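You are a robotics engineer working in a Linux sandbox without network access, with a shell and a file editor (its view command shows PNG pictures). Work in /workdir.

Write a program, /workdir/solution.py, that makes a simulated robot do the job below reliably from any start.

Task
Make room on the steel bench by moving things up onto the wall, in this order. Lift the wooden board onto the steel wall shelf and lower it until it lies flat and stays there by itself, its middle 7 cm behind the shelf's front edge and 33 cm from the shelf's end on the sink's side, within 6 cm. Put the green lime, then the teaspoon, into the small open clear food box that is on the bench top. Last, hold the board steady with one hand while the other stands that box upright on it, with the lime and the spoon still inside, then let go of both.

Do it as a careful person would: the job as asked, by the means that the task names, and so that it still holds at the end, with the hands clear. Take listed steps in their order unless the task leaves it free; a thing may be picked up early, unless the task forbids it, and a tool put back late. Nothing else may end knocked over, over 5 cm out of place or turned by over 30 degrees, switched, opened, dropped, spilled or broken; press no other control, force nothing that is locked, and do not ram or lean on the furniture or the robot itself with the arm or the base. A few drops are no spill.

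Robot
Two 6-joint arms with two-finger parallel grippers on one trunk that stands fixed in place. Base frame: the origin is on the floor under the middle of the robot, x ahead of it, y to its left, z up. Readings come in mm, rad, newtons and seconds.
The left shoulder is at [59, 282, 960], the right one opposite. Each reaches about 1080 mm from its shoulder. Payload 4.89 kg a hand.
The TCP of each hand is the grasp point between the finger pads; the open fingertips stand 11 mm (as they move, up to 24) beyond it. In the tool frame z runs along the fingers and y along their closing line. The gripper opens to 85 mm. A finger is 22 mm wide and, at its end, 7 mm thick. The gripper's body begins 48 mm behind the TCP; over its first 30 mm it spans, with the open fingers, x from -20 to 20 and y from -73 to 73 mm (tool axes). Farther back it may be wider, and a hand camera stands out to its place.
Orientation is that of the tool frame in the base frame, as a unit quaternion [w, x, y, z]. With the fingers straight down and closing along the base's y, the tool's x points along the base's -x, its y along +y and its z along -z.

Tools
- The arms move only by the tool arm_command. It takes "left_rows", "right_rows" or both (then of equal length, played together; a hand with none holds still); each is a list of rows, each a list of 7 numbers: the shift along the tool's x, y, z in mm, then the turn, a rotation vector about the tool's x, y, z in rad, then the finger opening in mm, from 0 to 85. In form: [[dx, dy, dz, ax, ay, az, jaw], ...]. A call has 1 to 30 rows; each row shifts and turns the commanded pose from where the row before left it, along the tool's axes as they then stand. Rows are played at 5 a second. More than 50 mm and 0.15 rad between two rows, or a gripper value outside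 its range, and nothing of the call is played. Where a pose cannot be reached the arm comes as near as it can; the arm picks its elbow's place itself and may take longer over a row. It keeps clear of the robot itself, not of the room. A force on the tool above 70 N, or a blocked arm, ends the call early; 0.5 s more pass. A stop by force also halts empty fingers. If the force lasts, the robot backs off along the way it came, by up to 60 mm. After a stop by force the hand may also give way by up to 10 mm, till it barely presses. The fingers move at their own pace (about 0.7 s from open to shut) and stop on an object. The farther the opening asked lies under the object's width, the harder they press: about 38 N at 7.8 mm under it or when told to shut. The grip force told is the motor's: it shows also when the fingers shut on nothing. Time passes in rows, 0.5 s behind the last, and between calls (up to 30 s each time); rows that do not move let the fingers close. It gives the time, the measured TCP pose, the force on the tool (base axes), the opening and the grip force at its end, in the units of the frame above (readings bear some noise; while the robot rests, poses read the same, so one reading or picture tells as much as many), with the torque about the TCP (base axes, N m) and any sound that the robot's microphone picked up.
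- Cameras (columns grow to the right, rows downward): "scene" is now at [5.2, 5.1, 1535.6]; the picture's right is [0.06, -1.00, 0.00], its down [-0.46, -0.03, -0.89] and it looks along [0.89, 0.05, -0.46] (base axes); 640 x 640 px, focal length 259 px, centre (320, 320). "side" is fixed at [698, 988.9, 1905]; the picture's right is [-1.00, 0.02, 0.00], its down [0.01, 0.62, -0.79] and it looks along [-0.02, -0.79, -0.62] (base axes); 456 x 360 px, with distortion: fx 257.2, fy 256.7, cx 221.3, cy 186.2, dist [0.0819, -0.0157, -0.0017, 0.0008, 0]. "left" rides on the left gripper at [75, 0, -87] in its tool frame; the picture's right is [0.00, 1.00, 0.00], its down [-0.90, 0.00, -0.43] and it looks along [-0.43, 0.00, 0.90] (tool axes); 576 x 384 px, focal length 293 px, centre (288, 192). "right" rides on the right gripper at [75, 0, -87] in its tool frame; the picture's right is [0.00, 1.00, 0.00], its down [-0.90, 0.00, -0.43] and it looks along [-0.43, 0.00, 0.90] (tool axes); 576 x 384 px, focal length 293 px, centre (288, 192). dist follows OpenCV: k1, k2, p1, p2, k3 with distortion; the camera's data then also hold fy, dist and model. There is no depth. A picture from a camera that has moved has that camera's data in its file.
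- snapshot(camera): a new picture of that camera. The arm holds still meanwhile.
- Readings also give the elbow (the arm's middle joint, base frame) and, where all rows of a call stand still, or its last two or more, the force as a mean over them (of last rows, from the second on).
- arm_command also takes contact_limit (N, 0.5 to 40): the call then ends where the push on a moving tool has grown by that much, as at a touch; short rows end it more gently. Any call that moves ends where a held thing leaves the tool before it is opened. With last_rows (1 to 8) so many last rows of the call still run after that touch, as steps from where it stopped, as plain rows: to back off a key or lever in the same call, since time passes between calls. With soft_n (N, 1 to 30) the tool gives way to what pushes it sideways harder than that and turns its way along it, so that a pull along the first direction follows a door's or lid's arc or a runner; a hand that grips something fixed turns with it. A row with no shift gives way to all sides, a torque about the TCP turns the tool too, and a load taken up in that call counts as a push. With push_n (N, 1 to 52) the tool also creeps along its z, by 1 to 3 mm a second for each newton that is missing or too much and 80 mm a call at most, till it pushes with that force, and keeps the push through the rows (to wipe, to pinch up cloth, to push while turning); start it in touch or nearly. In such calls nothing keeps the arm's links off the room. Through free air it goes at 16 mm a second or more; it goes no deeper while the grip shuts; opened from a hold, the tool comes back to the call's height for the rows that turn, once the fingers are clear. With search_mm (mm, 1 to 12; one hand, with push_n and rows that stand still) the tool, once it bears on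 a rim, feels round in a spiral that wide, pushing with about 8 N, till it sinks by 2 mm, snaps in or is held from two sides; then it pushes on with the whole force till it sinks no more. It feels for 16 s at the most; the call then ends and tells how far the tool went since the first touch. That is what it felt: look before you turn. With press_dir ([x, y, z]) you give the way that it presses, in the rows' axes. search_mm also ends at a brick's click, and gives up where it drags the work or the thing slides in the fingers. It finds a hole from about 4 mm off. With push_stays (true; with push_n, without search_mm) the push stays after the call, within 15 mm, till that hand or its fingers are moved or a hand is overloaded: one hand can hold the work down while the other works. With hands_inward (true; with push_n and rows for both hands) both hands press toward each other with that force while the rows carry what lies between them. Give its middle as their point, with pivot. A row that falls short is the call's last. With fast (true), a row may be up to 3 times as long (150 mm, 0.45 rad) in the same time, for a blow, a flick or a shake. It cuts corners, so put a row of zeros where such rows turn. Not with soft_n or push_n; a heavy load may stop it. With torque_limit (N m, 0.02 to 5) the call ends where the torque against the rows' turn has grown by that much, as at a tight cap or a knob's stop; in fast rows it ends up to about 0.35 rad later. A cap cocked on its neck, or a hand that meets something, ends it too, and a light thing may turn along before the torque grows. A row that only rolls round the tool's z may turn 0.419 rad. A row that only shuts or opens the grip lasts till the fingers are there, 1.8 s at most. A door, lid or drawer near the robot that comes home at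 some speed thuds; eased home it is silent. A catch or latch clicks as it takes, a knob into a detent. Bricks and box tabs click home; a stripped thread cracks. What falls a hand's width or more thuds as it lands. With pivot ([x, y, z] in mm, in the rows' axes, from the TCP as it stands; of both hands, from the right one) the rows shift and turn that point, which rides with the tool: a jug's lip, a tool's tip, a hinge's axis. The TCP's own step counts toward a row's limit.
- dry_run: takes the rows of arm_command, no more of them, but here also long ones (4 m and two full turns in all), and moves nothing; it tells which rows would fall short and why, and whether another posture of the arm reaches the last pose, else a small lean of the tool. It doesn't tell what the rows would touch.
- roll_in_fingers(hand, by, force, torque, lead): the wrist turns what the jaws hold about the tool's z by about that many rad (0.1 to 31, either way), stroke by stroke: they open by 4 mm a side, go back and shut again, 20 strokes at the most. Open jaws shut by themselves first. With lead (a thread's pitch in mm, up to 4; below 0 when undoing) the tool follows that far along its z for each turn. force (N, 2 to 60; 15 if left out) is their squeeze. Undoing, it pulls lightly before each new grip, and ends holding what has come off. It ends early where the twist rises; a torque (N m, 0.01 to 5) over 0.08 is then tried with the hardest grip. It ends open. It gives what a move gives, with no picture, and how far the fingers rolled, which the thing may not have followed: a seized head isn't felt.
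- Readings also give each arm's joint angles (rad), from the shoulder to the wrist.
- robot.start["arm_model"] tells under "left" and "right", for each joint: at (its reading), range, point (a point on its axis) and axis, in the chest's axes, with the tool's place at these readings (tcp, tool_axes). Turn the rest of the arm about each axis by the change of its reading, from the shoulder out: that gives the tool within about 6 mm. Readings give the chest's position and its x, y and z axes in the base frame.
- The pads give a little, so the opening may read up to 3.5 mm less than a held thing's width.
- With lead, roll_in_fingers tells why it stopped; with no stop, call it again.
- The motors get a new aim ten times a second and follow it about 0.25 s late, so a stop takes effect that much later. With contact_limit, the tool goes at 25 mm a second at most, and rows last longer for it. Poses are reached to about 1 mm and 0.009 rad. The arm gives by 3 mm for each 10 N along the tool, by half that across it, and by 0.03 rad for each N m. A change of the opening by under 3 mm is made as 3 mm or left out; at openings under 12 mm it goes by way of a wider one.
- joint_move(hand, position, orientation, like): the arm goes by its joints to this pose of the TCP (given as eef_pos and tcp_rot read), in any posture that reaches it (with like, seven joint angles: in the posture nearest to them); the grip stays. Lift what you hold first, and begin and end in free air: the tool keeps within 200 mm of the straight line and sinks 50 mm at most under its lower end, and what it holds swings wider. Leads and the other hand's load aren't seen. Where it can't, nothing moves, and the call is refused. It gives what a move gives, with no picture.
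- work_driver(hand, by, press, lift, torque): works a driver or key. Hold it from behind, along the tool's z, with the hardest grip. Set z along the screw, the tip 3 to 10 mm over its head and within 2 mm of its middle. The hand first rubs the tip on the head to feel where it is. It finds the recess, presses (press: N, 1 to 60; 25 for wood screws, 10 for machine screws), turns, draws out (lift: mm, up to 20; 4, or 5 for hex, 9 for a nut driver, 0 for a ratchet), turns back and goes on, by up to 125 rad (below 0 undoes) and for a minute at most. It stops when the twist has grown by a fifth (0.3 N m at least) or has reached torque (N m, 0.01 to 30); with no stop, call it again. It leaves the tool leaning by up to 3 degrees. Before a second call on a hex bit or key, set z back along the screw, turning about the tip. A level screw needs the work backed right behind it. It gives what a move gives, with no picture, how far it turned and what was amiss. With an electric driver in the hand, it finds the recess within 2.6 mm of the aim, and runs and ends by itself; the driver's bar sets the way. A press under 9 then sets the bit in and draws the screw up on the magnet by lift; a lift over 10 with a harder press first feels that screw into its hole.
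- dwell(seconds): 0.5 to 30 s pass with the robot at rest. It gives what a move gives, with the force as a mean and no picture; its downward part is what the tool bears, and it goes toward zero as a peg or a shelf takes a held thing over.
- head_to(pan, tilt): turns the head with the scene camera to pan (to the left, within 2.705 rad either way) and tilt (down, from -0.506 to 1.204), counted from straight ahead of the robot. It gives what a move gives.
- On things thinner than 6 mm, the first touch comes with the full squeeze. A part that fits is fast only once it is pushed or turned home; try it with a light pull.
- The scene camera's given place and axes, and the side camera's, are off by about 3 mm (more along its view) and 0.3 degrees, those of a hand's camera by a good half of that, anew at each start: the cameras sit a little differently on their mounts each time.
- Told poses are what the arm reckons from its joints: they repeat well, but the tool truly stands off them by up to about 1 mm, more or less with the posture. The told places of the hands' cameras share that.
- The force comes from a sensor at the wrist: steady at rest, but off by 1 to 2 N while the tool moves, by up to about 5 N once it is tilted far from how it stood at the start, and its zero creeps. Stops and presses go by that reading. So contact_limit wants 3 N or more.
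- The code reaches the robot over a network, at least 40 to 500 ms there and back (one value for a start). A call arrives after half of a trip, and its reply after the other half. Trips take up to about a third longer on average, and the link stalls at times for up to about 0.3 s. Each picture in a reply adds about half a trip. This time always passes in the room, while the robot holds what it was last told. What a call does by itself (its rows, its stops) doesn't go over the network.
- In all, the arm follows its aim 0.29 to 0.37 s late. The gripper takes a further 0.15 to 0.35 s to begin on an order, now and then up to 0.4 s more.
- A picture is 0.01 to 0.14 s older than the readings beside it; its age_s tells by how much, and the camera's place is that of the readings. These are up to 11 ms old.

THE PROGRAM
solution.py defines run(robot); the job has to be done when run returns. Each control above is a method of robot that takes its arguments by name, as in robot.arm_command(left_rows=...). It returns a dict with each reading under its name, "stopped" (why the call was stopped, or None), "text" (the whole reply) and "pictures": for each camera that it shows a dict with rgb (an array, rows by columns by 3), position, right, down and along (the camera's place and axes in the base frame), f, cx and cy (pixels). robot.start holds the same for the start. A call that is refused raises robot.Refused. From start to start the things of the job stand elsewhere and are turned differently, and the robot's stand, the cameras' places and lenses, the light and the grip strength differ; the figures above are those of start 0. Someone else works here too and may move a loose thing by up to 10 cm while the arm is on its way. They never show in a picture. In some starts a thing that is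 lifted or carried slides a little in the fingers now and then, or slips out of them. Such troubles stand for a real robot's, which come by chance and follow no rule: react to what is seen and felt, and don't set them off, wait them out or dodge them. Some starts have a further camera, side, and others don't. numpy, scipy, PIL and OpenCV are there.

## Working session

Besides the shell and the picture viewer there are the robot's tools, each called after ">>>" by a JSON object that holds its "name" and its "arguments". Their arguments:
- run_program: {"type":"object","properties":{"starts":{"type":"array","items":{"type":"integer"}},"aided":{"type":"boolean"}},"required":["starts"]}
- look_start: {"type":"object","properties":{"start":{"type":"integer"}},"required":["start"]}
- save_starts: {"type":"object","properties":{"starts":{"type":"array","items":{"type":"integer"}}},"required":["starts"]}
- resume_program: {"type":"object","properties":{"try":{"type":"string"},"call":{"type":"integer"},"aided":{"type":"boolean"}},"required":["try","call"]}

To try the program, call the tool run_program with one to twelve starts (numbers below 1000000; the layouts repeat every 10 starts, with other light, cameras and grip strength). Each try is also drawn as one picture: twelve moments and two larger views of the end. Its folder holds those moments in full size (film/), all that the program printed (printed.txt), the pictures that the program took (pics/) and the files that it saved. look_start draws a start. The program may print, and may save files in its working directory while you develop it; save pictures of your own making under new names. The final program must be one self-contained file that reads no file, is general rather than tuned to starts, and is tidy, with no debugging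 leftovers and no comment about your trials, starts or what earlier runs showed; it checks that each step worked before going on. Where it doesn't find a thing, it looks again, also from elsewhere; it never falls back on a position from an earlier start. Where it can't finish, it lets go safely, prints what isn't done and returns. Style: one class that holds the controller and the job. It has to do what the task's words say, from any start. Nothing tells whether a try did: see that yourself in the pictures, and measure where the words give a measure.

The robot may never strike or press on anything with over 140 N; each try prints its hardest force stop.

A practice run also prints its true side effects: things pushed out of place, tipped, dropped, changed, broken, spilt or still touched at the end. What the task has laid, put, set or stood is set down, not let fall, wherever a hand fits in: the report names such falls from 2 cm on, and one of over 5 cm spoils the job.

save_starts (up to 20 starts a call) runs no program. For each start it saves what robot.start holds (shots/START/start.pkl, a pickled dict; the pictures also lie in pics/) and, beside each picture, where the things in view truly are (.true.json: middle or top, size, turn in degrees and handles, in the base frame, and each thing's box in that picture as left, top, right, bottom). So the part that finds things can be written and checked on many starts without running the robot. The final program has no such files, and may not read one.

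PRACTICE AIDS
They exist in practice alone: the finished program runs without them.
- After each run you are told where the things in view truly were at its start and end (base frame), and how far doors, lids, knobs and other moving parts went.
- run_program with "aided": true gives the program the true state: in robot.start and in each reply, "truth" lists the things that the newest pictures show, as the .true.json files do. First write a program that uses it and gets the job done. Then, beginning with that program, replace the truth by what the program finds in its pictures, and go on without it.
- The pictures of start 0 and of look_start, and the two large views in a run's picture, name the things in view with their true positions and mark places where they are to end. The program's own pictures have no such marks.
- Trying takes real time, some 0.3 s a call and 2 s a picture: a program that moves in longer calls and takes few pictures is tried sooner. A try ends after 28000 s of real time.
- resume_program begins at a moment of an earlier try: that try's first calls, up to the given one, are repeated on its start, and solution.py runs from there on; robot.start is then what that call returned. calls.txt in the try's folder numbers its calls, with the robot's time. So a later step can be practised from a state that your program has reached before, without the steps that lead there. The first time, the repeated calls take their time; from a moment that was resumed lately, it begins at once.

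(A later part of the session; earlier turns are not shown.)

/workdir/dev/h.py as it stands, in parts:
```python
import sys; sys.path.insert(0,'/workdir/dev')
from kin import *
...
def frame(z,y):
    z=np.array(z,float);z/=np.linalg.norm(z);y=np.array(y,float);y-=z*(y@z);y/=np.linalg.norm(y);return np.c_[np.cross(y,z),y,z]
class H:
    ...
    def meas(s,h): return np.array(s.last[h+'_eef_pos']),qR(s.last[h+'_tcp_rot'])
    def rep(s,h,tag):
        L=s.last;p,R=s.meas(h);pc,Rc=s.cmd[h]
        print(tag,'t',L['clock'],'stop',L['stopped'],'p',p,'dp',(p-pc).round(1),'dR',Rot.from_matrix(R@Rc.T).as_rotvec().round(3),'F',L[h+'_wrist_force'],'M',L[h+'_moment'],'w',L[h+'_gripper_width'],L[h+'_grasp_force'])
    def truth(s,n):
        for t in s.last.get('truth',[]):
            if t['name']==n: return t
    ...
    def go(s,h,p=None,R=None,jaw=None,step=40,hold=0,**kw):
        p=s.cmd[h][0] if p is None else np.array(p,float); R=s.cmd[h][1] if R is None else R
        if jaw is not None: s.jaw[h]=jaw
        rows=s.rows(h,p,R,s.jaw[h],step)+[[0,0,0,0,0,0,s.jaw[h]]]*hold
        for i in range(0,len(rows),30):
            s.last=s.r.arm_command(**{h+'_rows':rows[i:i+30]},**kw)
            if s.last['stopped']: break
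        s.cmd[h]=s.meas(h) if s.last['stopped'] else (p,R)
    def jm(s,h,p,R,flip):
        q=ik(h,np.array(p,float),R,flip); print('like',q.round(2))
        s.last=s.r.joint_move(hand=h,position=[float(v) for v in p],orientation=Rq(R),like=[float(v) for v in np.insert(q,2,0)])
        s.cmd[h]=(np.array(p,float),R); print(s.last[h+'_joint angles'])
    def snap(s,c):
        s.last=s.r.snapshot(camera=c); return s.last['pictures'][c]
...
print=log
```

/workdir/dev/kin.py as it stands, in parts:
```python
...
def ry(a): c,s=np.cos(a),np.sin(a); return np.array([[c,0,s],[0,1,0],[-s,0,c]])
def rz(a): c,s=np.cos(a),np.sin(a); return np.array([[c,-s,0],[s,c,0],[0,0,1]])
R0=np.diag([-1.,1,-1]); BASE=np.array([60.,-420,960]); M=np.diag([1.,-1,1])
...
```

>>> {"name": "run_program", "arguments": {"starts": [10,20,30,9,19,29], "aided": true}}

```text
start 10: the program ran to its end; ended at 104 s after 49 calls; force stops 0; side effects: none; picture: runs/003_start10/film.png
truly, at the start (base frame, mm): wooden board middle [660.0, -167.0, 911.0], turned 180.0 degrees; wall shelf top top [996.0, 20.0, 1410.0], turned -90.0 degrees; lime middle [663.0, -390.0, 923.0], turned -137.0 degrees; food box middle [675.0, 69.0, 930.0], turned -30.0 degrees; teaspoon middle [651.0, 523.0, 907.0], turned -11.0 degrees; board top [660.0, -167.0, 922.0], turned 180.0 degrees; blender speed dial middle [805.0, 470.0, 985.0], turned to 0.0 degrees (shut 0.0, open 120.0); blender lid middle [898.0, 470.0, 1262.0], turned -90.0 degrees; blender jug middle [898.0, 445.0, 1153.0], turned -90.0 degrees
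truly, at the end (base frame, mm): wooden board middle [675.0, -232.0, 911.0], turned 178.0 degrees; wall shelf top top [996.0, 20.0, 1410.0], turned -90.0 degrees; lime middle [663.0, -390.0, 923.0], turned -137.0 degrees; food box middle [675.0, 69.0, 930.0], turned -30.0 degrees; teaspoon middle [651.0, 523.0, 907.0], turned -11.0 degrees; board top [675.0, -232.0, 922.0], turned 178.0 degrees; blender speed dial middle [805.0, 470.0, 985.0], turned to 0.0 degrees (shut 0.0, open 120.0); blender lid middle [898.0, 470.0, 1262.0], turned -90.0 degrees; blender jug middle [898.0, 445.0, 1153.0], turned -90.0 degrees
truly, parts that move: blender speed dial turns from 0 (shut) to 120 (open) degrees: 0 at the start, 0 to 0 on the way, 0 at the end

start 20: the program ran to its end; ended at 107 s after 49 calls; force stops 0; side effects: none; picture: runs/003_start20/film.png
truly, at the start (base frame, mm): wooden board middle [660.0, -167.0, 911.0], turned 180.0 degrees; wall shelf top top [996.0, 20.0, 1410.0], turned -90.0 degrees; lime middle [663.0, -390.0, 923.0], turned -137.0 degrees; food box middle [675.0, 69.0, 930.0], turned -30.0 degrees; teaspoon middle [651.0, 523.0, 907.0], turned -11.0 degrees; board top [660.0, -167.0, 922.0], turned 180.0 degrees; blender speed dial middle [805.0, 470.0, 985.0], turned to 0.0 degrees (shut 0.0, open 120.0); blender lid middle [898.0, 470.0, 1262.0], turned -90.0 degrees; blender jug middle [898.0, 445.0, 1153.0], turned -90.0 degrees
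truly, at the end (base frame, mm): wooden board middle [704.0, -160.0, 911.0], turned -175.0 degrees; wall shelf top top [996.0, 20.0, 1410.0], turned -90.0 degrees; lime middle [663.0, -390.0, 923.0], turned -137.0 degrees; food box middle [675.0, 69.0, 930.0], turned -30.0 degrees; teaspoon middle [651.0, 523.0, 907.0], turned -11.0 degrees; board top [704.0, -160.0, 922.0], turned -175.0 degrees; blender speed dial middle [805.0, 470.0, 985.0], turned to 0.0 degrees (shut 0.0, open 120.0); blender lid middle [898.0, 470.0, 1262.0], turned -90.0 degrees; blender jug middle [898.0, 445.0, 1153.0], turned -90.0 degrees
truly, parts that move: blender speed dial turns from 0 (shut) to 120 (open) degrees: 0 at the start, 0 to 0 on the way, 0 at the end

start 30: the program ran to its end; ended at 104 s after 49 calls; force stops 0; side effects: none; picture: runs/003_start30/film.png
truly, at the start (base frame, mm): wooden board middle [660.0, -167.0, 911.0], turned 180.0 degrees; wall shelf top top [996.0, 20.0, 1410.0], turned -90.0 degrees; lime middle [663.0, -390.0, 923.0], turned -137.0 degrees; food box middle [675.0, 69.0, 930.0], turned -30.0 degrees; teaspoon middle [651.0, 523.0, 907.0], turned -11.0 degrees; board top [660.0, -167.0, 922.0], turned 180.0 degrees; blender speed dial middle [805.0, 470.0, 985.0], turned to 0.0 degrees (shut 0.0, open 120.0); blender lid middle [898.0, 470.0, 1262.0], turned -90.0 degrees; blender jug middle [898.0, 445.0, 1153.0], turned -90.0 degrees
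truly, at the end (base frame, mm): wooden board middle [685.0, -213.0, 911.0], turned -176.0 degrees; wall shelf top top [996.0, 20.0, 1410.0], turned -90.0 degrees; lime middle [663.0, -390.0, 923.0], turned -137.0 degrees; food box middle [675.0, 69.0, 930.0], turned -30.0 degrees; teaspoon middle [651.0, 523.0, 907.0], turned -11.0 degrees; board top [685.0, -213.0, 922.0], turned -176.0 degrees; blender speed dial middle [805.0, 470.0, 985.0], turned to 0.0 degrees (shut 0.0, open 120.0); blender lid middle [898.0, 470.0, 1262.0], turned -90.0 degrees; blender jug middle [898.0, 445.0, 1153.0], turned -90.0 degrees
truly, parts that move: blender speed dial turns from 0 (shut) to 120 (open) degrees: 0 at the start, 0 to 0 on the way, 0 at the end

start 9: the program ran to its end; ended at 97 s after 49 calls; force stops 0; side effects: none; picture: runs/003_start9/film.png
truly, at the start (base frame, mm): wooden board middle [610.0, -217.0, 911.0], turned 180.0 degrees; wall shelf top top [946.0, -30.0, 1410.0], turned -90.0 degrees; lime middle [856.0, -431.0, 923.0], turned 59.0 degrees; food box middle [626.0, 183.0, 930.0], turned 37.0 degrees; teaspoon middle [614.0, 433.0, 907.0], turned 53.0 degrees; board top [610.0, -217.0, 922.0], turned 180.0 degrees; blender lid middle [848.0, 420.0, 1262.0], turned -90.0 degrees; blender speed dial middle [755.0, 420.0, 985.0], turned to 0.0 degrees (shut 0.0, open 120.0); blender jug middle [848.0, 395.0, 1153.0], turned -90.0 degrees; blender drive middle [848.0, 420.0, 1046.0], turned to -0.0 degrees (shut 0.0, open 180.0); blender middle [848.0, 420.0, 975.0], turned -90.0 degrees; oregano jar middle [898.0, 300.0, 1460.0], turned -83.0 degrees; paprika jar middle [898.0, 230.0, 1460.0], turned -76.0 degrees
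truly, at the end (base frame, mm): wooden board middle [651.0, -249.0, 911.0], turned -169.0 degrees; wall shelf top top [946.0, -30.0, 1410.0], turned -90.0 degrees; lime middle [856.0, -431.0, 923.0], turned 59.0 degrees; food box middle [626.0, 183.0, 930.0], turned 37.0 degrees; teaspoon middle [614.0, 433.0, 907.0], turned 53.0 degrees; board top [651.0, -249.0, 922.0], turned -169.0 degrees; blender lid middle [848.0, 420.0, 1262.0], turned -90.0 degrees; blender speed dial middle [755.0, 420.0, 985.0], turned to 0.0 degrees (shut 0.0, open 120.0); blender jug middle [848.0, 395.0, 1153.0], turned -90.0 degrees; blender drive middle [848.0, 420.0, 1046.0], turned to -0.0 degrees (shut 0.0, open 180.0); blender middle [848.0, 420.0, 975.0], turned -90.0 degrees; oregano jar middle [898.0, 300.0, 1460.0], turned -83.0 degrees; paprika jar middle [898.0, 230.0, 1460.0], turned -76.0 degrees
truly, parts that move: blender speed dial turns from 0 (shut) to 120 (open) degrees: 0 at the start, 0 to 0 on the way, 0 at the end; blender drive turns from 0 (shut) to 180 (open) degrees: -0 at the start, -0 to -0 on the way, -0 at the end

start 19: the program ran to its end; ended at 103 s after 49 calls; force stops 1, the hardest at 70 N; side effects: none; picture: runs/003_start19/film.png
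truly, at the start (base frame, mm): wooden board middle [610.0, -217.0, 911.0], turned 180.0 degrees; wall shelf top top [946.0, -30.0, 1410.0], turned -90.0 degrees; lime middle [856.0, -431.0, 923.0], turned 59.0 degrees; food box middle [626.0, 183.0, 930.0], turned 37.0 degrees; teaspoon middle [614.0, 433.0, 907.0], turned 53.0 degrees; board top [610.0, -217.0, 922.0], turned 180.0 degrees; blender lid middle [848.0, 420.0, 1262.0], turned -90.0 degrees; blender speed dial middle [755.0, 420.0, 985.0], turned to 0.0 degrees (shut 0.0, open 120.0); blender jug middle [848.0, 395.0, 1153.0], turned -90.0 degrees; blender drive middle [848.0, 420.0, 1046.0], turned to -0.0 degrees (shut 0.0, open 180.0); blender middle [848.0, 420.0, 975.0], turned -90.0 degrees; oregano jar middle [898.0, 300.0, 1460.0], turned -83.0 degrees; paprika jar middle [898.0, 230.0, 1460.0], turned -76.0 degrees
truly, at the end (base frame, mm): wooden board middle [656.0, -249.0, 911.0], turned -174.0 degrees; wall shelf top top [946.0, -30.0, 1410.0], turned -90.0 degrees; lime middle [856.0, -431.0, 923.0], turned 59.0 degrees; food box middle [626.0, 183.0, 930.0], turned 37.0 degrees; teaspoon middle [614.0, 433.0, 907.0], turned 53.0 degrees; board top [656.0, -249.0, 922.0], turned -174.0 degrees; blender lid middle [848.0, 420.0, 1262.0], turned -90.0 degrees; blender speed dial middle [755.0, 420.0, 985.0], turned to 0.0 degrees (shut 0.0, open 120.0); blender jug middle [848.0, 395.0, 1153.0], turned -90.0 degrees; blender drive middle [848.0, 420.0, 1046.0], turned to -0.0 degrees (shut 0.0, open 180.0); blender middle [848.0, 420.0, 975.0], turned -90.0 degrees; oregano jar middle [898.0, 300.0, 1460.0], turned -83.0 degrees; paprika jar middle [898.0, 230.0, 1460.0], turned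 -76.0 degrees
truly, parts that move: blender speed dial turns from 0 (shut) to 120 (open) degrees: 0 at the start, 0 to 0 on the way, 0 at the end; blender drive turns from 0 (shut) to 180 (open) degrees: -0 at the start, -0 to -0 on the way, -0 at the end

start 29: the program ran to its end; ended at 105 s after 49 calls; force stops 1, the hardest at 70 N; side effects: board is still touched; picture: runs/003_start29/film.png
truly, at the start (base frame, mm): wooden board middle [610.0, -217.0, 911.0], turned 180.0 degrees; wall shelf top top [946.0, -30.0, 1410.0], turned -90.0 degrees; lime middle [856.0, -431.0, 923.0], turned 59.0 degrees; food box middle [626.0, 183.0, 930.0], turned 37.0 degrees; teaspoon middle [614.0, 433.0, 907.0], turned 53.0 degrees; board top [610.0, -217.0, 922.0], turned 180.0 degrees; blender lid middle [848.0, 420.0, 1262.0], turned -90.0 degrees; blender speed dial middle [755.0, 420.0, 985.0], turned to 0.0 degrees (shut 0.0, open 120.0); blender jug middle [848.0, 395.0, 1153.0], turned -90.0 degrees; blender drive middle [848.0, 420.0, 1046.0], turned to -0.0 degrees (shut 0.0, open 180.0); blender middle [848.0, 420.0, 975.0], turned -90.0 degrees; oregano jar middle [898.0, 300.0, 1460.0], turned -83.0 degrees; paprika jar middle [898.0, 230.0, 1460.0], turned -76.0 degrees
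truly, at the end (base frame, mm): wooden board middle [663.0, -212.0, 921.0], turned -175.0 degrees; wall shelf top top [946.0, -30.0, 1410.0], turned -90.0 degrees; lime middle [856.0, -431.0, 923.0], turned 59.0 degrees; food box middle [626.0, 183.0, 930.0], turned 37.0 degrees; teaspoon middle [614.0, 433.0, 907.0], turned 53.0 degrees; board top [663.0, -212.0, 932.0], turned -175.0 degrees; blender lid middle [848.0, 420.0, 1262.0], turned -90.0 degrees; blender speed dial middle [755.0, 420.0, 985.0], turned to 0.0 degrees (shut 0.0, open 120.0); blender jug middle [848.0, 395.0, 1153.0], turned -90.0 degrees; blender drive middle [848.0, 420.0, 1046.0], turned to -0.0 degrees (shut 0.0, open 180.0); mortar middle [872.0, 40.0, 945.0], turned -120.0 degrees; blender middle [848.0, 420.0, 975.0], turned -90.0 degrees; oregano jar middle [898.0, 300.0, 1460.0], turned -83.0 degrees; paprika jar middle [898.0, 230.0, 1460.0], turned -76.0 degrees
truly, parts that move: blender speed dial turns from 0 (shut) to 120 (open) degrees: 0 at the start, 0 to 0 on the way, 0 at the end; blender drive turns from 0 (shut) to 180 (open) degrees: -0 at the start, -0 to -0 on the way, -0 at the end
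```

```bash
cd /workdir; for s in 10 20 30 9 19 29; do echo == $s; grep -v '^like\|^\[\|^down' runs/003_start$s/log.txt | sed -e 's/stop None//; s/ p \[[^]]*\]//; s/dp \[[^]]*\]//; s/dR \[[^]]*\]//; s/ t [0-9.]*//' | grep -v '^in  ' | tr '\n' '|' | sed 's/|board/\nboard/g' | cut -c1-330 | head -3; done
```

```text
== 10
board [ 660. -167.  911.] 0.0|   board [660.0, -167.0, 911.0] 180.0|up y0 d43    F [-0.2, 1.0, -12.0] M [0.03, 2.23, -0.18] w 23.2 37.7|up2    F [0.0, 1.3, -12.0] M [0.02, 2.21, -0.22] w 23.2 37.6|     [602.0, -168.0, 1019.0] 180.0 1
board [ 661. -167.  911.] 0.0|   board [661.0, -167.0, 911.0] -180.0|up y0.35 d39    F [0.0, 1.1, -11.9] M [-0.49, 2.17, -0.19] w 23.2 37.5|up2    F [-0.4, 1.5, -12.2] M [-0.53, 2.26, -0.28] w 23.2 37.4|     [602.0, -160.0, 1019.0] 180.0 1
board [ 660. -167.  911.] 0.0|   board [660.0, -167.0, 911.0] -180.0|up y0.55 d35    F [0.1, 1.2, -12.3] M [-0.54, 2.31, -0.26] w 22.1 37.7|up2    F [-0.3, 1.0, -12.4] M [-0.55, 2.35, -0.18] w 22.1 37.2|     [604.0, -149.0, 1018.0] -180.0 1
== 20
board [ 660. -167.  911.] 0.0|   board [660.0, -167.0, 911.0] 180.0|up y0 d43    F [-2.1, -2.4, -11.0] M [0.18, 1.23, 0.15] w 34.6 18.7|up2    F [-0.8, -2.2, -9.5] M [0.03, 1.01, 0.04] w 44.1 15.9|     [597.0, -168.0, 972.0] 180.0 20
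board [ 671. -167.  911.] 0.0|   board [671.0, -167.0, 911.0] -180.0|up y0.35 d39    F [-0.4, -0.9, -10.6] M [-0.09, 1.32, 0.2] w 30.0 20.1|up2    F [-1.9, -2.4, -9.7] M [-0.12, 1.24, -0.09] w 37.6 19.0|     [612.0, -166.0, 972.0] 178.0 19
board [ 674. -162.  911.] 0.03490658503988659|   board [674.0, -162.0, 911.0] -178.0|up y0.55 d35    F [0.0, -1.3, -10.5] M [-0.07, 1.2, 0.13] w 27.7 20.5|up2    F [-1.1, -2.9, -10.0] M [-0.16, 1.41, 0.04] w 35.0 21.4|     [615.0, -149.0, 971.0] 179.0 18
== 30
board [ 660. -167.  911.] 0.0|   board [660.0, -167.0, 911.0] 180.0|up y0 d43    F [-0.6, -1.2, -13.9] M [-0.04, 1.85, 0.22] w 24.4 28.9|up2    F [-1.4, -0.3, -10.0] M [0.03, 1.01, 0.15] w 41.6 23.6|     [598.0, -168.0, 973.0] 180.0 20
board [ 671. -168.  911.] 0.0|   board [671.0, -168.0, 911.0] 180.0|up y0.35 d39    F [-0.5, -1.4, -12.3] M [-0.33, 1.45, 0.19] w 29.6 27.3|up2    F [-0.5, -1.6, -11.5] M [-0.22, 1.1, -0.07] w 37.6 25.1|     [613.0, -164.0, 973.0] 179.0 18
board [ 673. -162.  911.] 0.03490658503988659|   board [673.0, -162.0, 911.0] -178.0|up y0.55 d35    F [-1.7, -2.2, -11.4] M [-0.33, 1.37, 0.2] w 27.9 27.6|up2    F [-0.9, -1.9, -12.7] M [-0.41, 1.5, 0.18] w 35.2 27.4|     [613.0, -145.0, 972.0] -179.0 18
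== 9
board [ 610. -217.  911.] 0.0|   board [610.0, -217.0, 911.0] 180.0|up y0 d43    F [1.1, -3.2, -10.1] M [0.26, 1.57, 0.38] w 34.5 20.5|up2    F [0.8, -2.4, -9.1] M [0.08, 1.36, 0.37] w 43.2 17.9|     [546.0, -218.0, 972.0] 180.0 20
board [ 620. -218.  911.] 0.0|   board [620.0, -218.0, 911.0] 180.0|up y0.35 d39    F [1.1, -3.2, -9.3] M [0.08, 1.44, 0.33] w 28.5 22.2|up2    F [2.2, -2.9, -11.0] M [0.11, 1.91, 0.43] w 35.7 23.7|     [558.0, -202.0, 971.0] 179.0 19
board [ 621. -212.  911.] 0.03490658503988659|   board [621.0, -212.0, 911.0] -178.0|up y0.55 d35    F [0.8, -2.7, -9.7] M [0.1, 1.51, 0.36] w 27.3 24.4|up2    F [2.0, -3.2, -10.1] M [0.05, 1.88, 0.32] w 34.8 24.4|     [565.0, -185.0, 969.0] -179.0 19
== 19
board [ 610. -217.  911.] 0.0|   board [610.0, -217.0, 911.0] 180.0|up y0 d43    F [2.4, 1.2, -18.4] M [0.08, 1.1, -0.19] w 23.7 35.4|up2    F [2.3, 0.6, -18.9] M [0.08, 1.22, -0.11] w 23.2 35.2|     [555.0, -217.0, 1018.0] -180.0 1
board [ 615. -217.  911.] 0.0|   board [615.0, -217.0, 911.0] 180.0|up y0.35 d39    F [3.6, 0.7, -18.2] M [0.01, 1.23, -0.06] w 22.0 35.9|up2    F [2.1, 0.5, -18.0] M [0.01, 1.35, -0.08] w 22.4 35.2|     [557.0, -200.0, 1018.0] 180.0 1
board [ 615. -217.  911.] 0.0|   board [615.0, -217.0, 911.0] 180.0|up y0.55 d35    F [2.0, 0.4, -17.1] M [0.12, 1.0, -0.11] w 28.8 34.0|up2    F [2.3, 0.4, -15.4] M [0.33, 0.74, -0.24] w 31.2 35.8|     [577.0, -199.0, 969.0] 176.0 19
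== 29
board [ 610. -217.  911.] 0.0|   board [610.0, -217.0, 911.0] 180.0|up y0 d43    F [1.0, 3.4, -14.5] M [-0.02, 0.8, -0.37] w 34.3 22.4|up2    F [1.0, 2.9, -14.3] M [0.27, 0.54, -0.55] w 44.5 19.8|     [547.0, -218.0, 972.0] 180.0 20
board [ 621. -217.  911.] 0.0|   board [621.0, -217.0, 911.0] 180.0|up y0.35 d39    F [2.3, 3.6, -14.2] M [0.3, 0.73, -0.35] w 28.9 24.3|up2    F [2.4, 3.6, -15.5] M [0.05, 1.22, -0.43] w 35.5 25.2|     [559.0, -200.0, 971.0] 180.0 19
board [ 623. -211.  911.] 0.03490658503988659|   board [623.0, -211.0, 911.0] -178.0|up y0.55 d35    F [0.2, 2.4, -14.4] M [0.24, 0.79, -0.26] w 27.3 27.0|up2    F [1.4, 3.0, -15.8] M [0.18, 1.13, -0.35] w 34.7 27.1|     [566.0, -183.0, 970.0] -179.0 19
```

```bash
cd /workdir; cat >> dev/h.py <<'EOF'
def go2(s,T,jaw=None,step=30,hold=0,**kw):
    if jaw is not None:
        for h in T: s.jaw[h]=jaw
    n=max(len(s.rows(h,*T[h],s.jaw[h],step)) for h in T)
    rows={h+'_rows':s.rows(h,*T[h],s.jaw[h],step,n)+[[0,0,0,0,0,0,s.jaw[h]]]*hold for h in T}
    s.last=s.r.arm_command(**rows,**kw)
    for h in T: s.cmd[h]=s.meas(h) if s.last['stopped'] else T[h]
EOF
cat > solution.py <<'EOF'
import sys; sys.path.insert(0,'/workdir/dev')
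from h import *
def run(robot):
    g=H(robot)
    first=True
    go2(g,dict(g.cmd),jaw=0,hold=8); print('grip',g.last['left_grasp_force'],g.last['right_grasp_force'],g.last['left_gripper_width'])
    for yl,yr,ol,orr,depth in ((-.35,.1,105,-70,43),(-.55,.55,122,-122,44),(-.35,.1,105,-70,35),(-.35,.1,105,-70,27),(-.55,.55,122,-122,34),(-.35,.1,105,-70,19)):
        g.snap('scene')
        b=g.truth('wooden board'); c=np.array(b['centre']); by=np.radians(b['yaw']%180 if b['yaw']%180<90 else b['yaw']%180-180)
        G={}
        for h,yaw,o,s in (('left',yl,ol,1),('right',yr,orr,-1)):
            d=np.array([np.cos(yaw+by),np.sin(yaw+by),0]); e=c+rz(by)@[-180,o,0]
            G[h]=(e+depth*d,frame(d,[0,0,s]))
        def T(back=0,off=(0,0,0),tilt=0):
            piv=c+[-140,0,0]; Rt=ry(-tilt)
            return {h:(piv+Rt@(p-back*R[:,2]-piv)+off,Rt@R) for h,(p,R) in G.items()}
        if first:
            for h in G: g.jm(h,*T(90,(0,0,200))[h],h=='right')
            first=False
        go2(g,T(90),jaw=50)
        go2(g,T(),step=20,hold=2)
        z={h:(np.array(g.last[h+'_wrist_force']),np.array(g.last[h+'_moment'])) for h in G}
        def rep(tag):
            L=g.last; g.snap('scene'); b=g.truth('wooden board')
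            print(tag,L['stopped'],b['centre'],b['yaw'],b['tilt'],*[(h[0],(L[h+'_wrist_force']-z[h][0]).round(1).tolist(),(L[h+'_moment']-z[h][1]).round(1).tolist(),L[h+'_gripper_width'],L[h+'_grasp_force']) for h in G])
        print('--',yl,yr,depth)
        go2(g,T(),jaw=0,hold=5)
        go2(g,T(0,(0,0,40)),step=6,hold=3); rep('up')
        go2(g,T(0,(-30,0,120)),step=25,hold=3); rep('up2')
        if depth>40:
            go2(g,T(0,(-30,0,120),0.5),step=25,hold=3); rep('tilt')
        go2(g,T(0,(0,0,40)),step=20,hold=3)
        go2(g,T(0,(0,0,0)),step=8,hold=3)
        go2(g,T(),jaw=50,hold=4)
        go2(g,T(90))
EOF
```

```text
(no output)
```

>>> {"name": "run_program", "arguments": {"starts": [20], "aided": true}}

```text
start 20: the program ran to its end; ended at 163 s after 79 calls; force stops 1, the hardest at 84 N; side effects: none; picture: runs/004_start20/film.png
truly, at the start (base frame, mm): wooden board middle [660.0, -167.0, 911.0], turned 180.0 degrees; wall shelf top top [996.0, 20.0, 1410.0], turned -90.0 degrees; lime middle [663.0, -390.0, 923.0], turned -137.0 degrees; food box middle [675.0, 69.0, 930.0], turned -30.0 degrees; teaspoon middle [651.0, 523.0, 907.0], turned -11.0 degrees; board top [660.0, -167.0, 922.0], turned 180.0 degrees; blender speed dial middle [805.0, 470.0, 985.0], turned to 0.0 degrees (shut 0.0, open 120.0); blender lid middle [898.0, 470.0, 1262.0], turned -90.0 degrees; blender jug middle [898.0, 445.0, 1153.0], turned -90.0 degrees
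truly, at the end (base frame, mm): wooden board middle [673.0, -183.0, 911.0], turned 178.0 degrees; wall shelf top top [996.0, 20.0, 1410.0], turned -90.0 degrees; lime middle [663.0, -390.0, 923.0], turned -137.0 degrees; food box middle [675.0, 69.0, 930.0], turned -30.0 degrees; teaspoon middle [651.0, 523.0, 907.0], turned -11.0 degrees; board top [673.0, -183.0, 922.0], turned 178.0 degrees
truly, parts that move: blender speed dial turns from 0 (shut) to 120 (open) degrees: 0 at the start, 0 to 0 on the way, 0 at the end
```

```bash
cd /workdir; cat runs/004_start20/log.txt | tr -d "'" | sed 's/None //'
```

```text
grip 18.6 18.6 0.0
like [ 0.87  0.44  2.14  4.16  2.09 -1.57]
[0.869, 0.087, 0.0, 1.943, 0.463, -2.089, 1.567]
like [ 0.14 -0.55  2.41  0.29 -1.61  1.57]
[0.134, -0.555, 0.0, 2.414, 0.291, -1.602, 1.571]
-- -0.35 0.1 43
up [661.0, -168.0, 942.0] -180.0 2 (l, [0.3, -2.0, -6.4], [0.2, 0.8, 0.7], 24.3, 22.4) (r, [-0.1, 1.9, -8.5], [-0.2, 0.9, -0.8], 23.6, 22.1)
up2 [633.0, -165.0, 1024.0] -179.0 2 (l, [2.0, 0.9, -6.5], [0.1, 0.5, 0.2], 24.3, 22.2) (r, [-1.6, -0.6, -7.6], [-0.0, 1.3, 0.0], 22.0, 23.1)
tilt [618.0, -166.0, 1095.0] -179.0 27 (l, [0.4, -1.5, -7.3], [-0.2, 0.2, 0.2], 23.9, 21.8) (r, [0.1, 1.6, -7.6], [-0.1, 1.5, -0.3], 22.8, 22.7)
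-- -0.55 0.55 44
up [665.0, -166.0, 943.0] -179.0 2 (l, [0.2, -2.1, -6.4], [0.2, 0.9, 0.5], 23.2, 21.7) (r, [-0.2, 1.6, -7.1], [-0.2, 1.1, -0.5], 22.0, 22.2)
up2 [638.0, -156.0, 1009.0] -179.0 8 (l, [-0.6, 7.3, -7.1], [0.3, 1.0, 0.0], 29.3, 20.8) (r, [1.0, -7.0, -6.0], [-0.1, 1.1, -0.2], 28.9, 20.5)
tilt [629.0, -157.0, 1082.0] -179.0 22 (l, [3.0, 3.3, -9.8], [-0.3, 1.2, 0.3], 25.5, 22.1) (r, [-3.0, -2.2, -3.5], [0.6, 0.8, -0.1], 27.7, 21.7)
-- -0.35 0.1 35
up [677.0, -155.0, 941.0] -176.0 3 (l, [8.5, -1.7, -9.6], [0.3, 1.0, 0.3], 22.0, 22.4) (r, [12.3, -6.4, 4.0], [0.1, 0.2, 0.4], 22.8, 22.8)
up2 stopped in row 5 (left hand): the arm was blocked (arm near the other arm); the commanded pose is now the measured one [662.0, -150.0, 977.0] -175.0 5 (l, [-1.6, -1.4, -6.5], [0.2, 1.1, 0.1], 22.0, 22.9) (r, [21.3, -5.9, 2.3], [-0.1, 0.1, -0.6], 23.2, 22.6)
-- -0.35 0.1 27
up [669.0, -172.0, 951.0] 180.0 1 (l, [0.3, -1.6, -7.3], [0.2, 1.1, 0.1], 23.6, 22.0) (r, [0.6, 1.5, -7.1], [0.1, 0.8, -0.1], 22.0, 22.9)
up2 [636.0, -172.0, 1029.0] 180.0 1 (l, [0.5, -0.4, -7.3], [0.1, 1.2, -0.3], 23.9, 21.9) (r, [0.5, 0.6, -7.1], [0.2, 0.8, 0.2], 22.8, 22.9)
-- -0.55 0.55 34
up [670.0, -170.0, 948.0] 180.0 2 (l, [-0.1, -1.0, -8.2], [0.2, 1.2, 0.0], 24.7, 21.7) (r, [0.6, 0.1, -6.0], [0.2, 0.8, 0.1], 23.6, 22.5)
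up2 [639.0, -166.0, 1018.0] -179.0 6 (l, [-0.2, 14.5, -7.6], [0.2, 1.1, 0.0], 28.5, 20.3) (r, [0.6, -15.6, -5.7], [0.1, 1.0, -0.0], 26.2, 20.9)
-- -0.35 0.1 19
up [674.0, -173.0, 945.0] 180.0 3 (l, [0.4, 2.2, -6.8], [0.1, 0.9, 0.0], 23.9, 21.6) (r, [2.7, -2.4, -8.3], [0.2, 1.0, -0.2], 23.6, 22.1)
up2 [653.0, -173.0, 996.0] 179.0 5 (l, [-0.7, 10.9, 0.4], [-0.4, 0.9, -0.0], 25.8, 22.1) (r, [4.7, -11.4, -14.7], [-0.1, 1.0, -0.1], 24.7, 22.0)
```

```bash
cd /workdir; cat > solution.py <<'EOF'
import sys; sys.path.insert(0,'/workdir/dev')
from h import *
def run(robot):
    g=H(robot); h='right'
    first=True
    for yaw,depth in ((0,25),(0,34),(0,40),(0,44),(0,48),(0,52),(0.3,30),(0.3,42),(0.55,26),(0.55,37),(0.8,28)):
        g.snap('scene')
        b=g.truth('wooden board'); c=np.array(b['centre']); by=np.radians(b['yaw']%180 if b['yaw']%180<90 else b['yaw']%180-180)
        d=np.array([np.cos(yaw+by),np.sin(yaw+by),0]); e=c+rz(by)@[-180,-depth*np.sin(yaw),0]
        R=frame(d,[0,0,1])
        if first: g.jm(h,e-60*d+[0,0,200],R,True); first=False
        g.go(h,e-50*d,R,jaw=50)
        g.go(h,e+depth*d,step=20,hold=3)
        F0,M0=np.array(g.last[h+'_wrist_force']),np.array(g.last[h+'_moment'])
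        g.snap('scene'); c1=np.array(g.truth('wooden board')['centre'])
        g.go(h,jaw=0,hold=5)
        if depth in(44,): g.snap('right')
        # drag to a fixed overhang
        p=g.cmd[h][0]+[640-c1[0],-167-c1[1],0]; R=rz(-by)@R
        g.go(h,p,R,step=10,hold=2)
        out=[]
        for dz in (12,20,28,36,50,70):
            g.go(h,p+[0,0,dz],step=4,hold=3); L=g.last
            out.append(f"{L[h+'_moment'][1]-M0[1]:.2f}/{L[h+'_wrist_force'][2]-F0[2]:.0f}/{L[h+'_gripper_width']:.0f}")
        print(yaw,depth,'pushed',(c1-c)[:2],*out)
        g.go(h,p,step=10,hold=3)
        g.go(h,jaw=50,hold=4)
        g.go(h,p-100*R[:,2])
EOF
```

```text
(no output)
```

>>> {"name": "run_program", "arguments": {"starts": [20], "aided": true}}

```text
start 20: the program ran to its end; ended at 330 s after 167 calls; force stops 0; side effects: none; picture: runs/005_start20/film.png
truly, at the start (base frame, mm): wooden board middle [660.0, -167.0, 911.0], turned 180.0 degrees; wall shelf top top [996.0, 20.0, 1410.0], turned -90.0 degrees; lime middle [663.0, -390.0, 923.0], turned -137.0 degrees; food box middle [675.0, 69.0, 930.0], turned -30.0 degrees; teaspoon middle [651.0, 523.0, 907.0], turned -11.0 degrees; board top [660.0, -167.0, 922.0], turned 180.0 degrees; blender speed dial middle [805.0, 470.0, 985.0], turned to 0.0 degrees (shut 0.0, open 120.0); blender lid middle [898.0, 470.0, 1262.0], turned -90.0 degrees; blender jug middle [898.0, 445.0, 1153.0], turned -90.0 degrees
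truly, at the end (base frame, mm): wooden board middle [639.0, -164.0, 911.0], turned 178.0 degrees; wall shelf top top [996.0, 20.0, 1410.0], turned -90.0 degrees; lime middle [663.0, -390.0, 923.0], turned -137.0 degrees; food box middle [675.0, 69.0, 930.0], turned -30.0 degrees; teaspoon middle [651.0, 523.0, 907.0], turned -11.0 degrees; board top [639.0, -164.0, 922.0], turned 178.0 degrees; blender speed dial middle [805.0, 470.0, 985.0], turned to 0.0 degrees (shut 0.0, open 120.0); blender lid middle [898.0, 470.0, 1262.0], turned -90.0 degrees; blender jug middle [898.0, 445.0, 1153.0], turned -90.0 degrees
truly, parts that move: blender speed dial turns from 0 (shut) to 120 (open) degrees: 0 at the start, 0 to 0 on the way, 0 at the end
```

```bash
cd /workdir; cat runs/005_start20/log.txt; ls runs/005_start20/pics | grep right.png
```

```text
like [ 0.63 -0.27  2.26  0.42 -2.2  -1.57]
[0.634, -0.271, 0.0, 2.257, 0.415, -2.203, -1.571]
0 25 pushed [0. 0.] 0.62/-9/22 0.99/-10/22 0.97/-11/24 1.02/-11/26 1.06/-11/27 1.13/-11/30
0 34 pushed [0. 0.] 0.60/-10/22 1.30/-12/22 1.12/-12/26 1.16/-11/28 1.03/-11/30 0.93/-11/33
0 40 pushed [0. 0.] 0.81/-10/22 1.34/-12/23 1.21/-11/28 1.14/-12/30 1.18/-11/32 1.04/-11/36
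0 44 pushed [0. 0.] 0.67/-10/24 1.19/-12/24 1.19/-12/30 1.16/-12/32 1.11/-12/35 0.81/-10/40
0 48 pushed [0. 0.] 0.27/-10/25 1.43/-14/26 1.33/-13/31 1.15/-6/30 1.12/-13/36 0.71/-12/41
0 52 pushed [3. 0.] 0.26/-10/25 0.92/-12/25 1.60/-13/26 1.20/-13/32 1.04/-13/37 0.89/-11/41
0.3 30 pushed [0. 0.] 0.56/-10/22 1.11/-12/22 1.16/-11/26 1.07/-11/27 0.97/-12/30 0.89/-11/32
0.3 42 pushed [11.  2.] 0.21/-10/25 1.43/-13/25 1.42/-14/27 1.32/-13/29 1.36/-13/32 1.17/-13/36
0.55 26 pushed [0. 0.] 0.72/-9/22 1.21/-10/24 1.23/-10/25 1.10/-10/26 1.11/-10/27 1.11/-10/30
0.55 37 pushed [12.  3.] 0.31/-9/25 0.92/-11/25 1.37/-13/25 1.45/-13/29 1.33/-13/32 1.27/-12/36
0.8 28 pushed [0. 0.] 0.87/-10/22 1.19/-10/23 1.16/-10/25 1.10/-11/27 1.16/-11/29 1.25/-11/31
000_right.png
062_right.png
```

```bash
cd /workdir; cat > solution.py <<'EOF'
import sys; sys.path.insert(0,'/workdir/dev')
from h import *
import pickle, json
def campose(eye,target,up=(1,0,0)):
    a=np.array(target,float)-eye; a/=np.linalg.norm(a)
    d=np.array(up,float); d-=a*(d@a); d/=np.linalg.norm(d); r=np.cross(d,a)
    C=np.c_[r,d,a]; Ct=np.c_[[0,1,0],[-0.9026,0,-0.4305],[-0.4305,0,0.9026]]
    R=C@Ct.T; R=Rot.from_matrix(R).as_matrix()
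    return np.array(eye)-R@[75,0,-87],R
def run(robot):
    g=H(robot); D={}; T={t['name']:t for t in robot.start['truth']}
    def keep(n,c):
        D[n]=dict(g.snap(c)); D[n]['truth']=g.last['truth']; D[n]['state']={k:v for k,v in g.last.items() if k not in('pictures','truth','text')}
    for c in('scene','left','right'): D['start_'+c]=robot.start['pictures'][c]
    D['truth']=T
    sx,sy=T['wall shelf top']['top'][0]-146,T['wall shelf top']['top'][1]; bx=sx-300
    go2(g,{'left':(np.array([330,282,1230.]),R0),'right':(np.array([330,-282,1230.]),R0)},jaw=0,hold=3); print('grip',g.last['left_grasp_force'],g.last['right_grasp_force'])
    go2(g,{'left':(np.array([200,700,1230.]),rz(1)@R0),'right':(np.array([200,-700,1230.]),rz(-1)@R0)},jaw=85)
    robot.head_to(pan=0,tilt=0.75); keep('head_bench','scene')
    robot.head_to(pan=-0.15,tilt=0.25); keep('head_shelf','scene')
    go2(g,{'left':(np.array([330,400,1230.]),R0),'right':(np.array([330,-400,1230.]),R0)})
    x=max(bx+110,360)
    go2(g,{'left':(np.array([x,sy+430,1200.]),R0),'right':(np.array([x,sy-480,1200.]),R0)}); keep('l0','left'); keep('r0','right')
    go2(g,{'left':(np.array([x,sy+120,1200.]),R0),'right':(np.array([x,sy-480,1200.]),R0)}); keep('l1','left')
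    go2(g,{'left':(np.array([x,sy+350,1200.]),R0),'right':(np.array([x,sy-170,1200.]),R0)}); keep('r1','right')
    x=max(sx-260,370)
    Rf=ry(-1.0)@R0
    go2(g,{'left':(np.array([x,sy+350,1200.]),R0),'right':(np.array([x,sy-400,1180.]),Rf)}); keep('shelf_low','right')
    g.go('right',[x+60,sy-400,1480],ry(-0.9)@R0); keep('shelf_mid','right')
    g.go('right',[x+60,sy-400,1520],ry(-0.9)@R0@rz(1.5)); g.go('right',None,ry(-0.9)@R0@rz(2.9)); keep('shelf_high','right')
    g.go('right',None,ry(-0.9)@R0@rz(1.5));g.go('right',[x,sy-400,1300],ry(-0.5)@R0); g.go('right',[x,sy-480,1230],R0)
    for n in('food box','teaspoon'):
        c=np.array(T[n]['centre'] if n in T else [t for t in D['l0']['truth']+D['l1']['truth'] if t['name']==n][0]['centre'])
        x=min(c[0],sx-120)
        g.go('left',[min(x,g.cmd['left'][0][0]),c[1],1130],R0)
        g.go('left',[x,c[1],1050],R0); keep(n,'left')
    pickle.dump(D,open('data.pkl','wb'))
EOF
```

```text
(no output)
```

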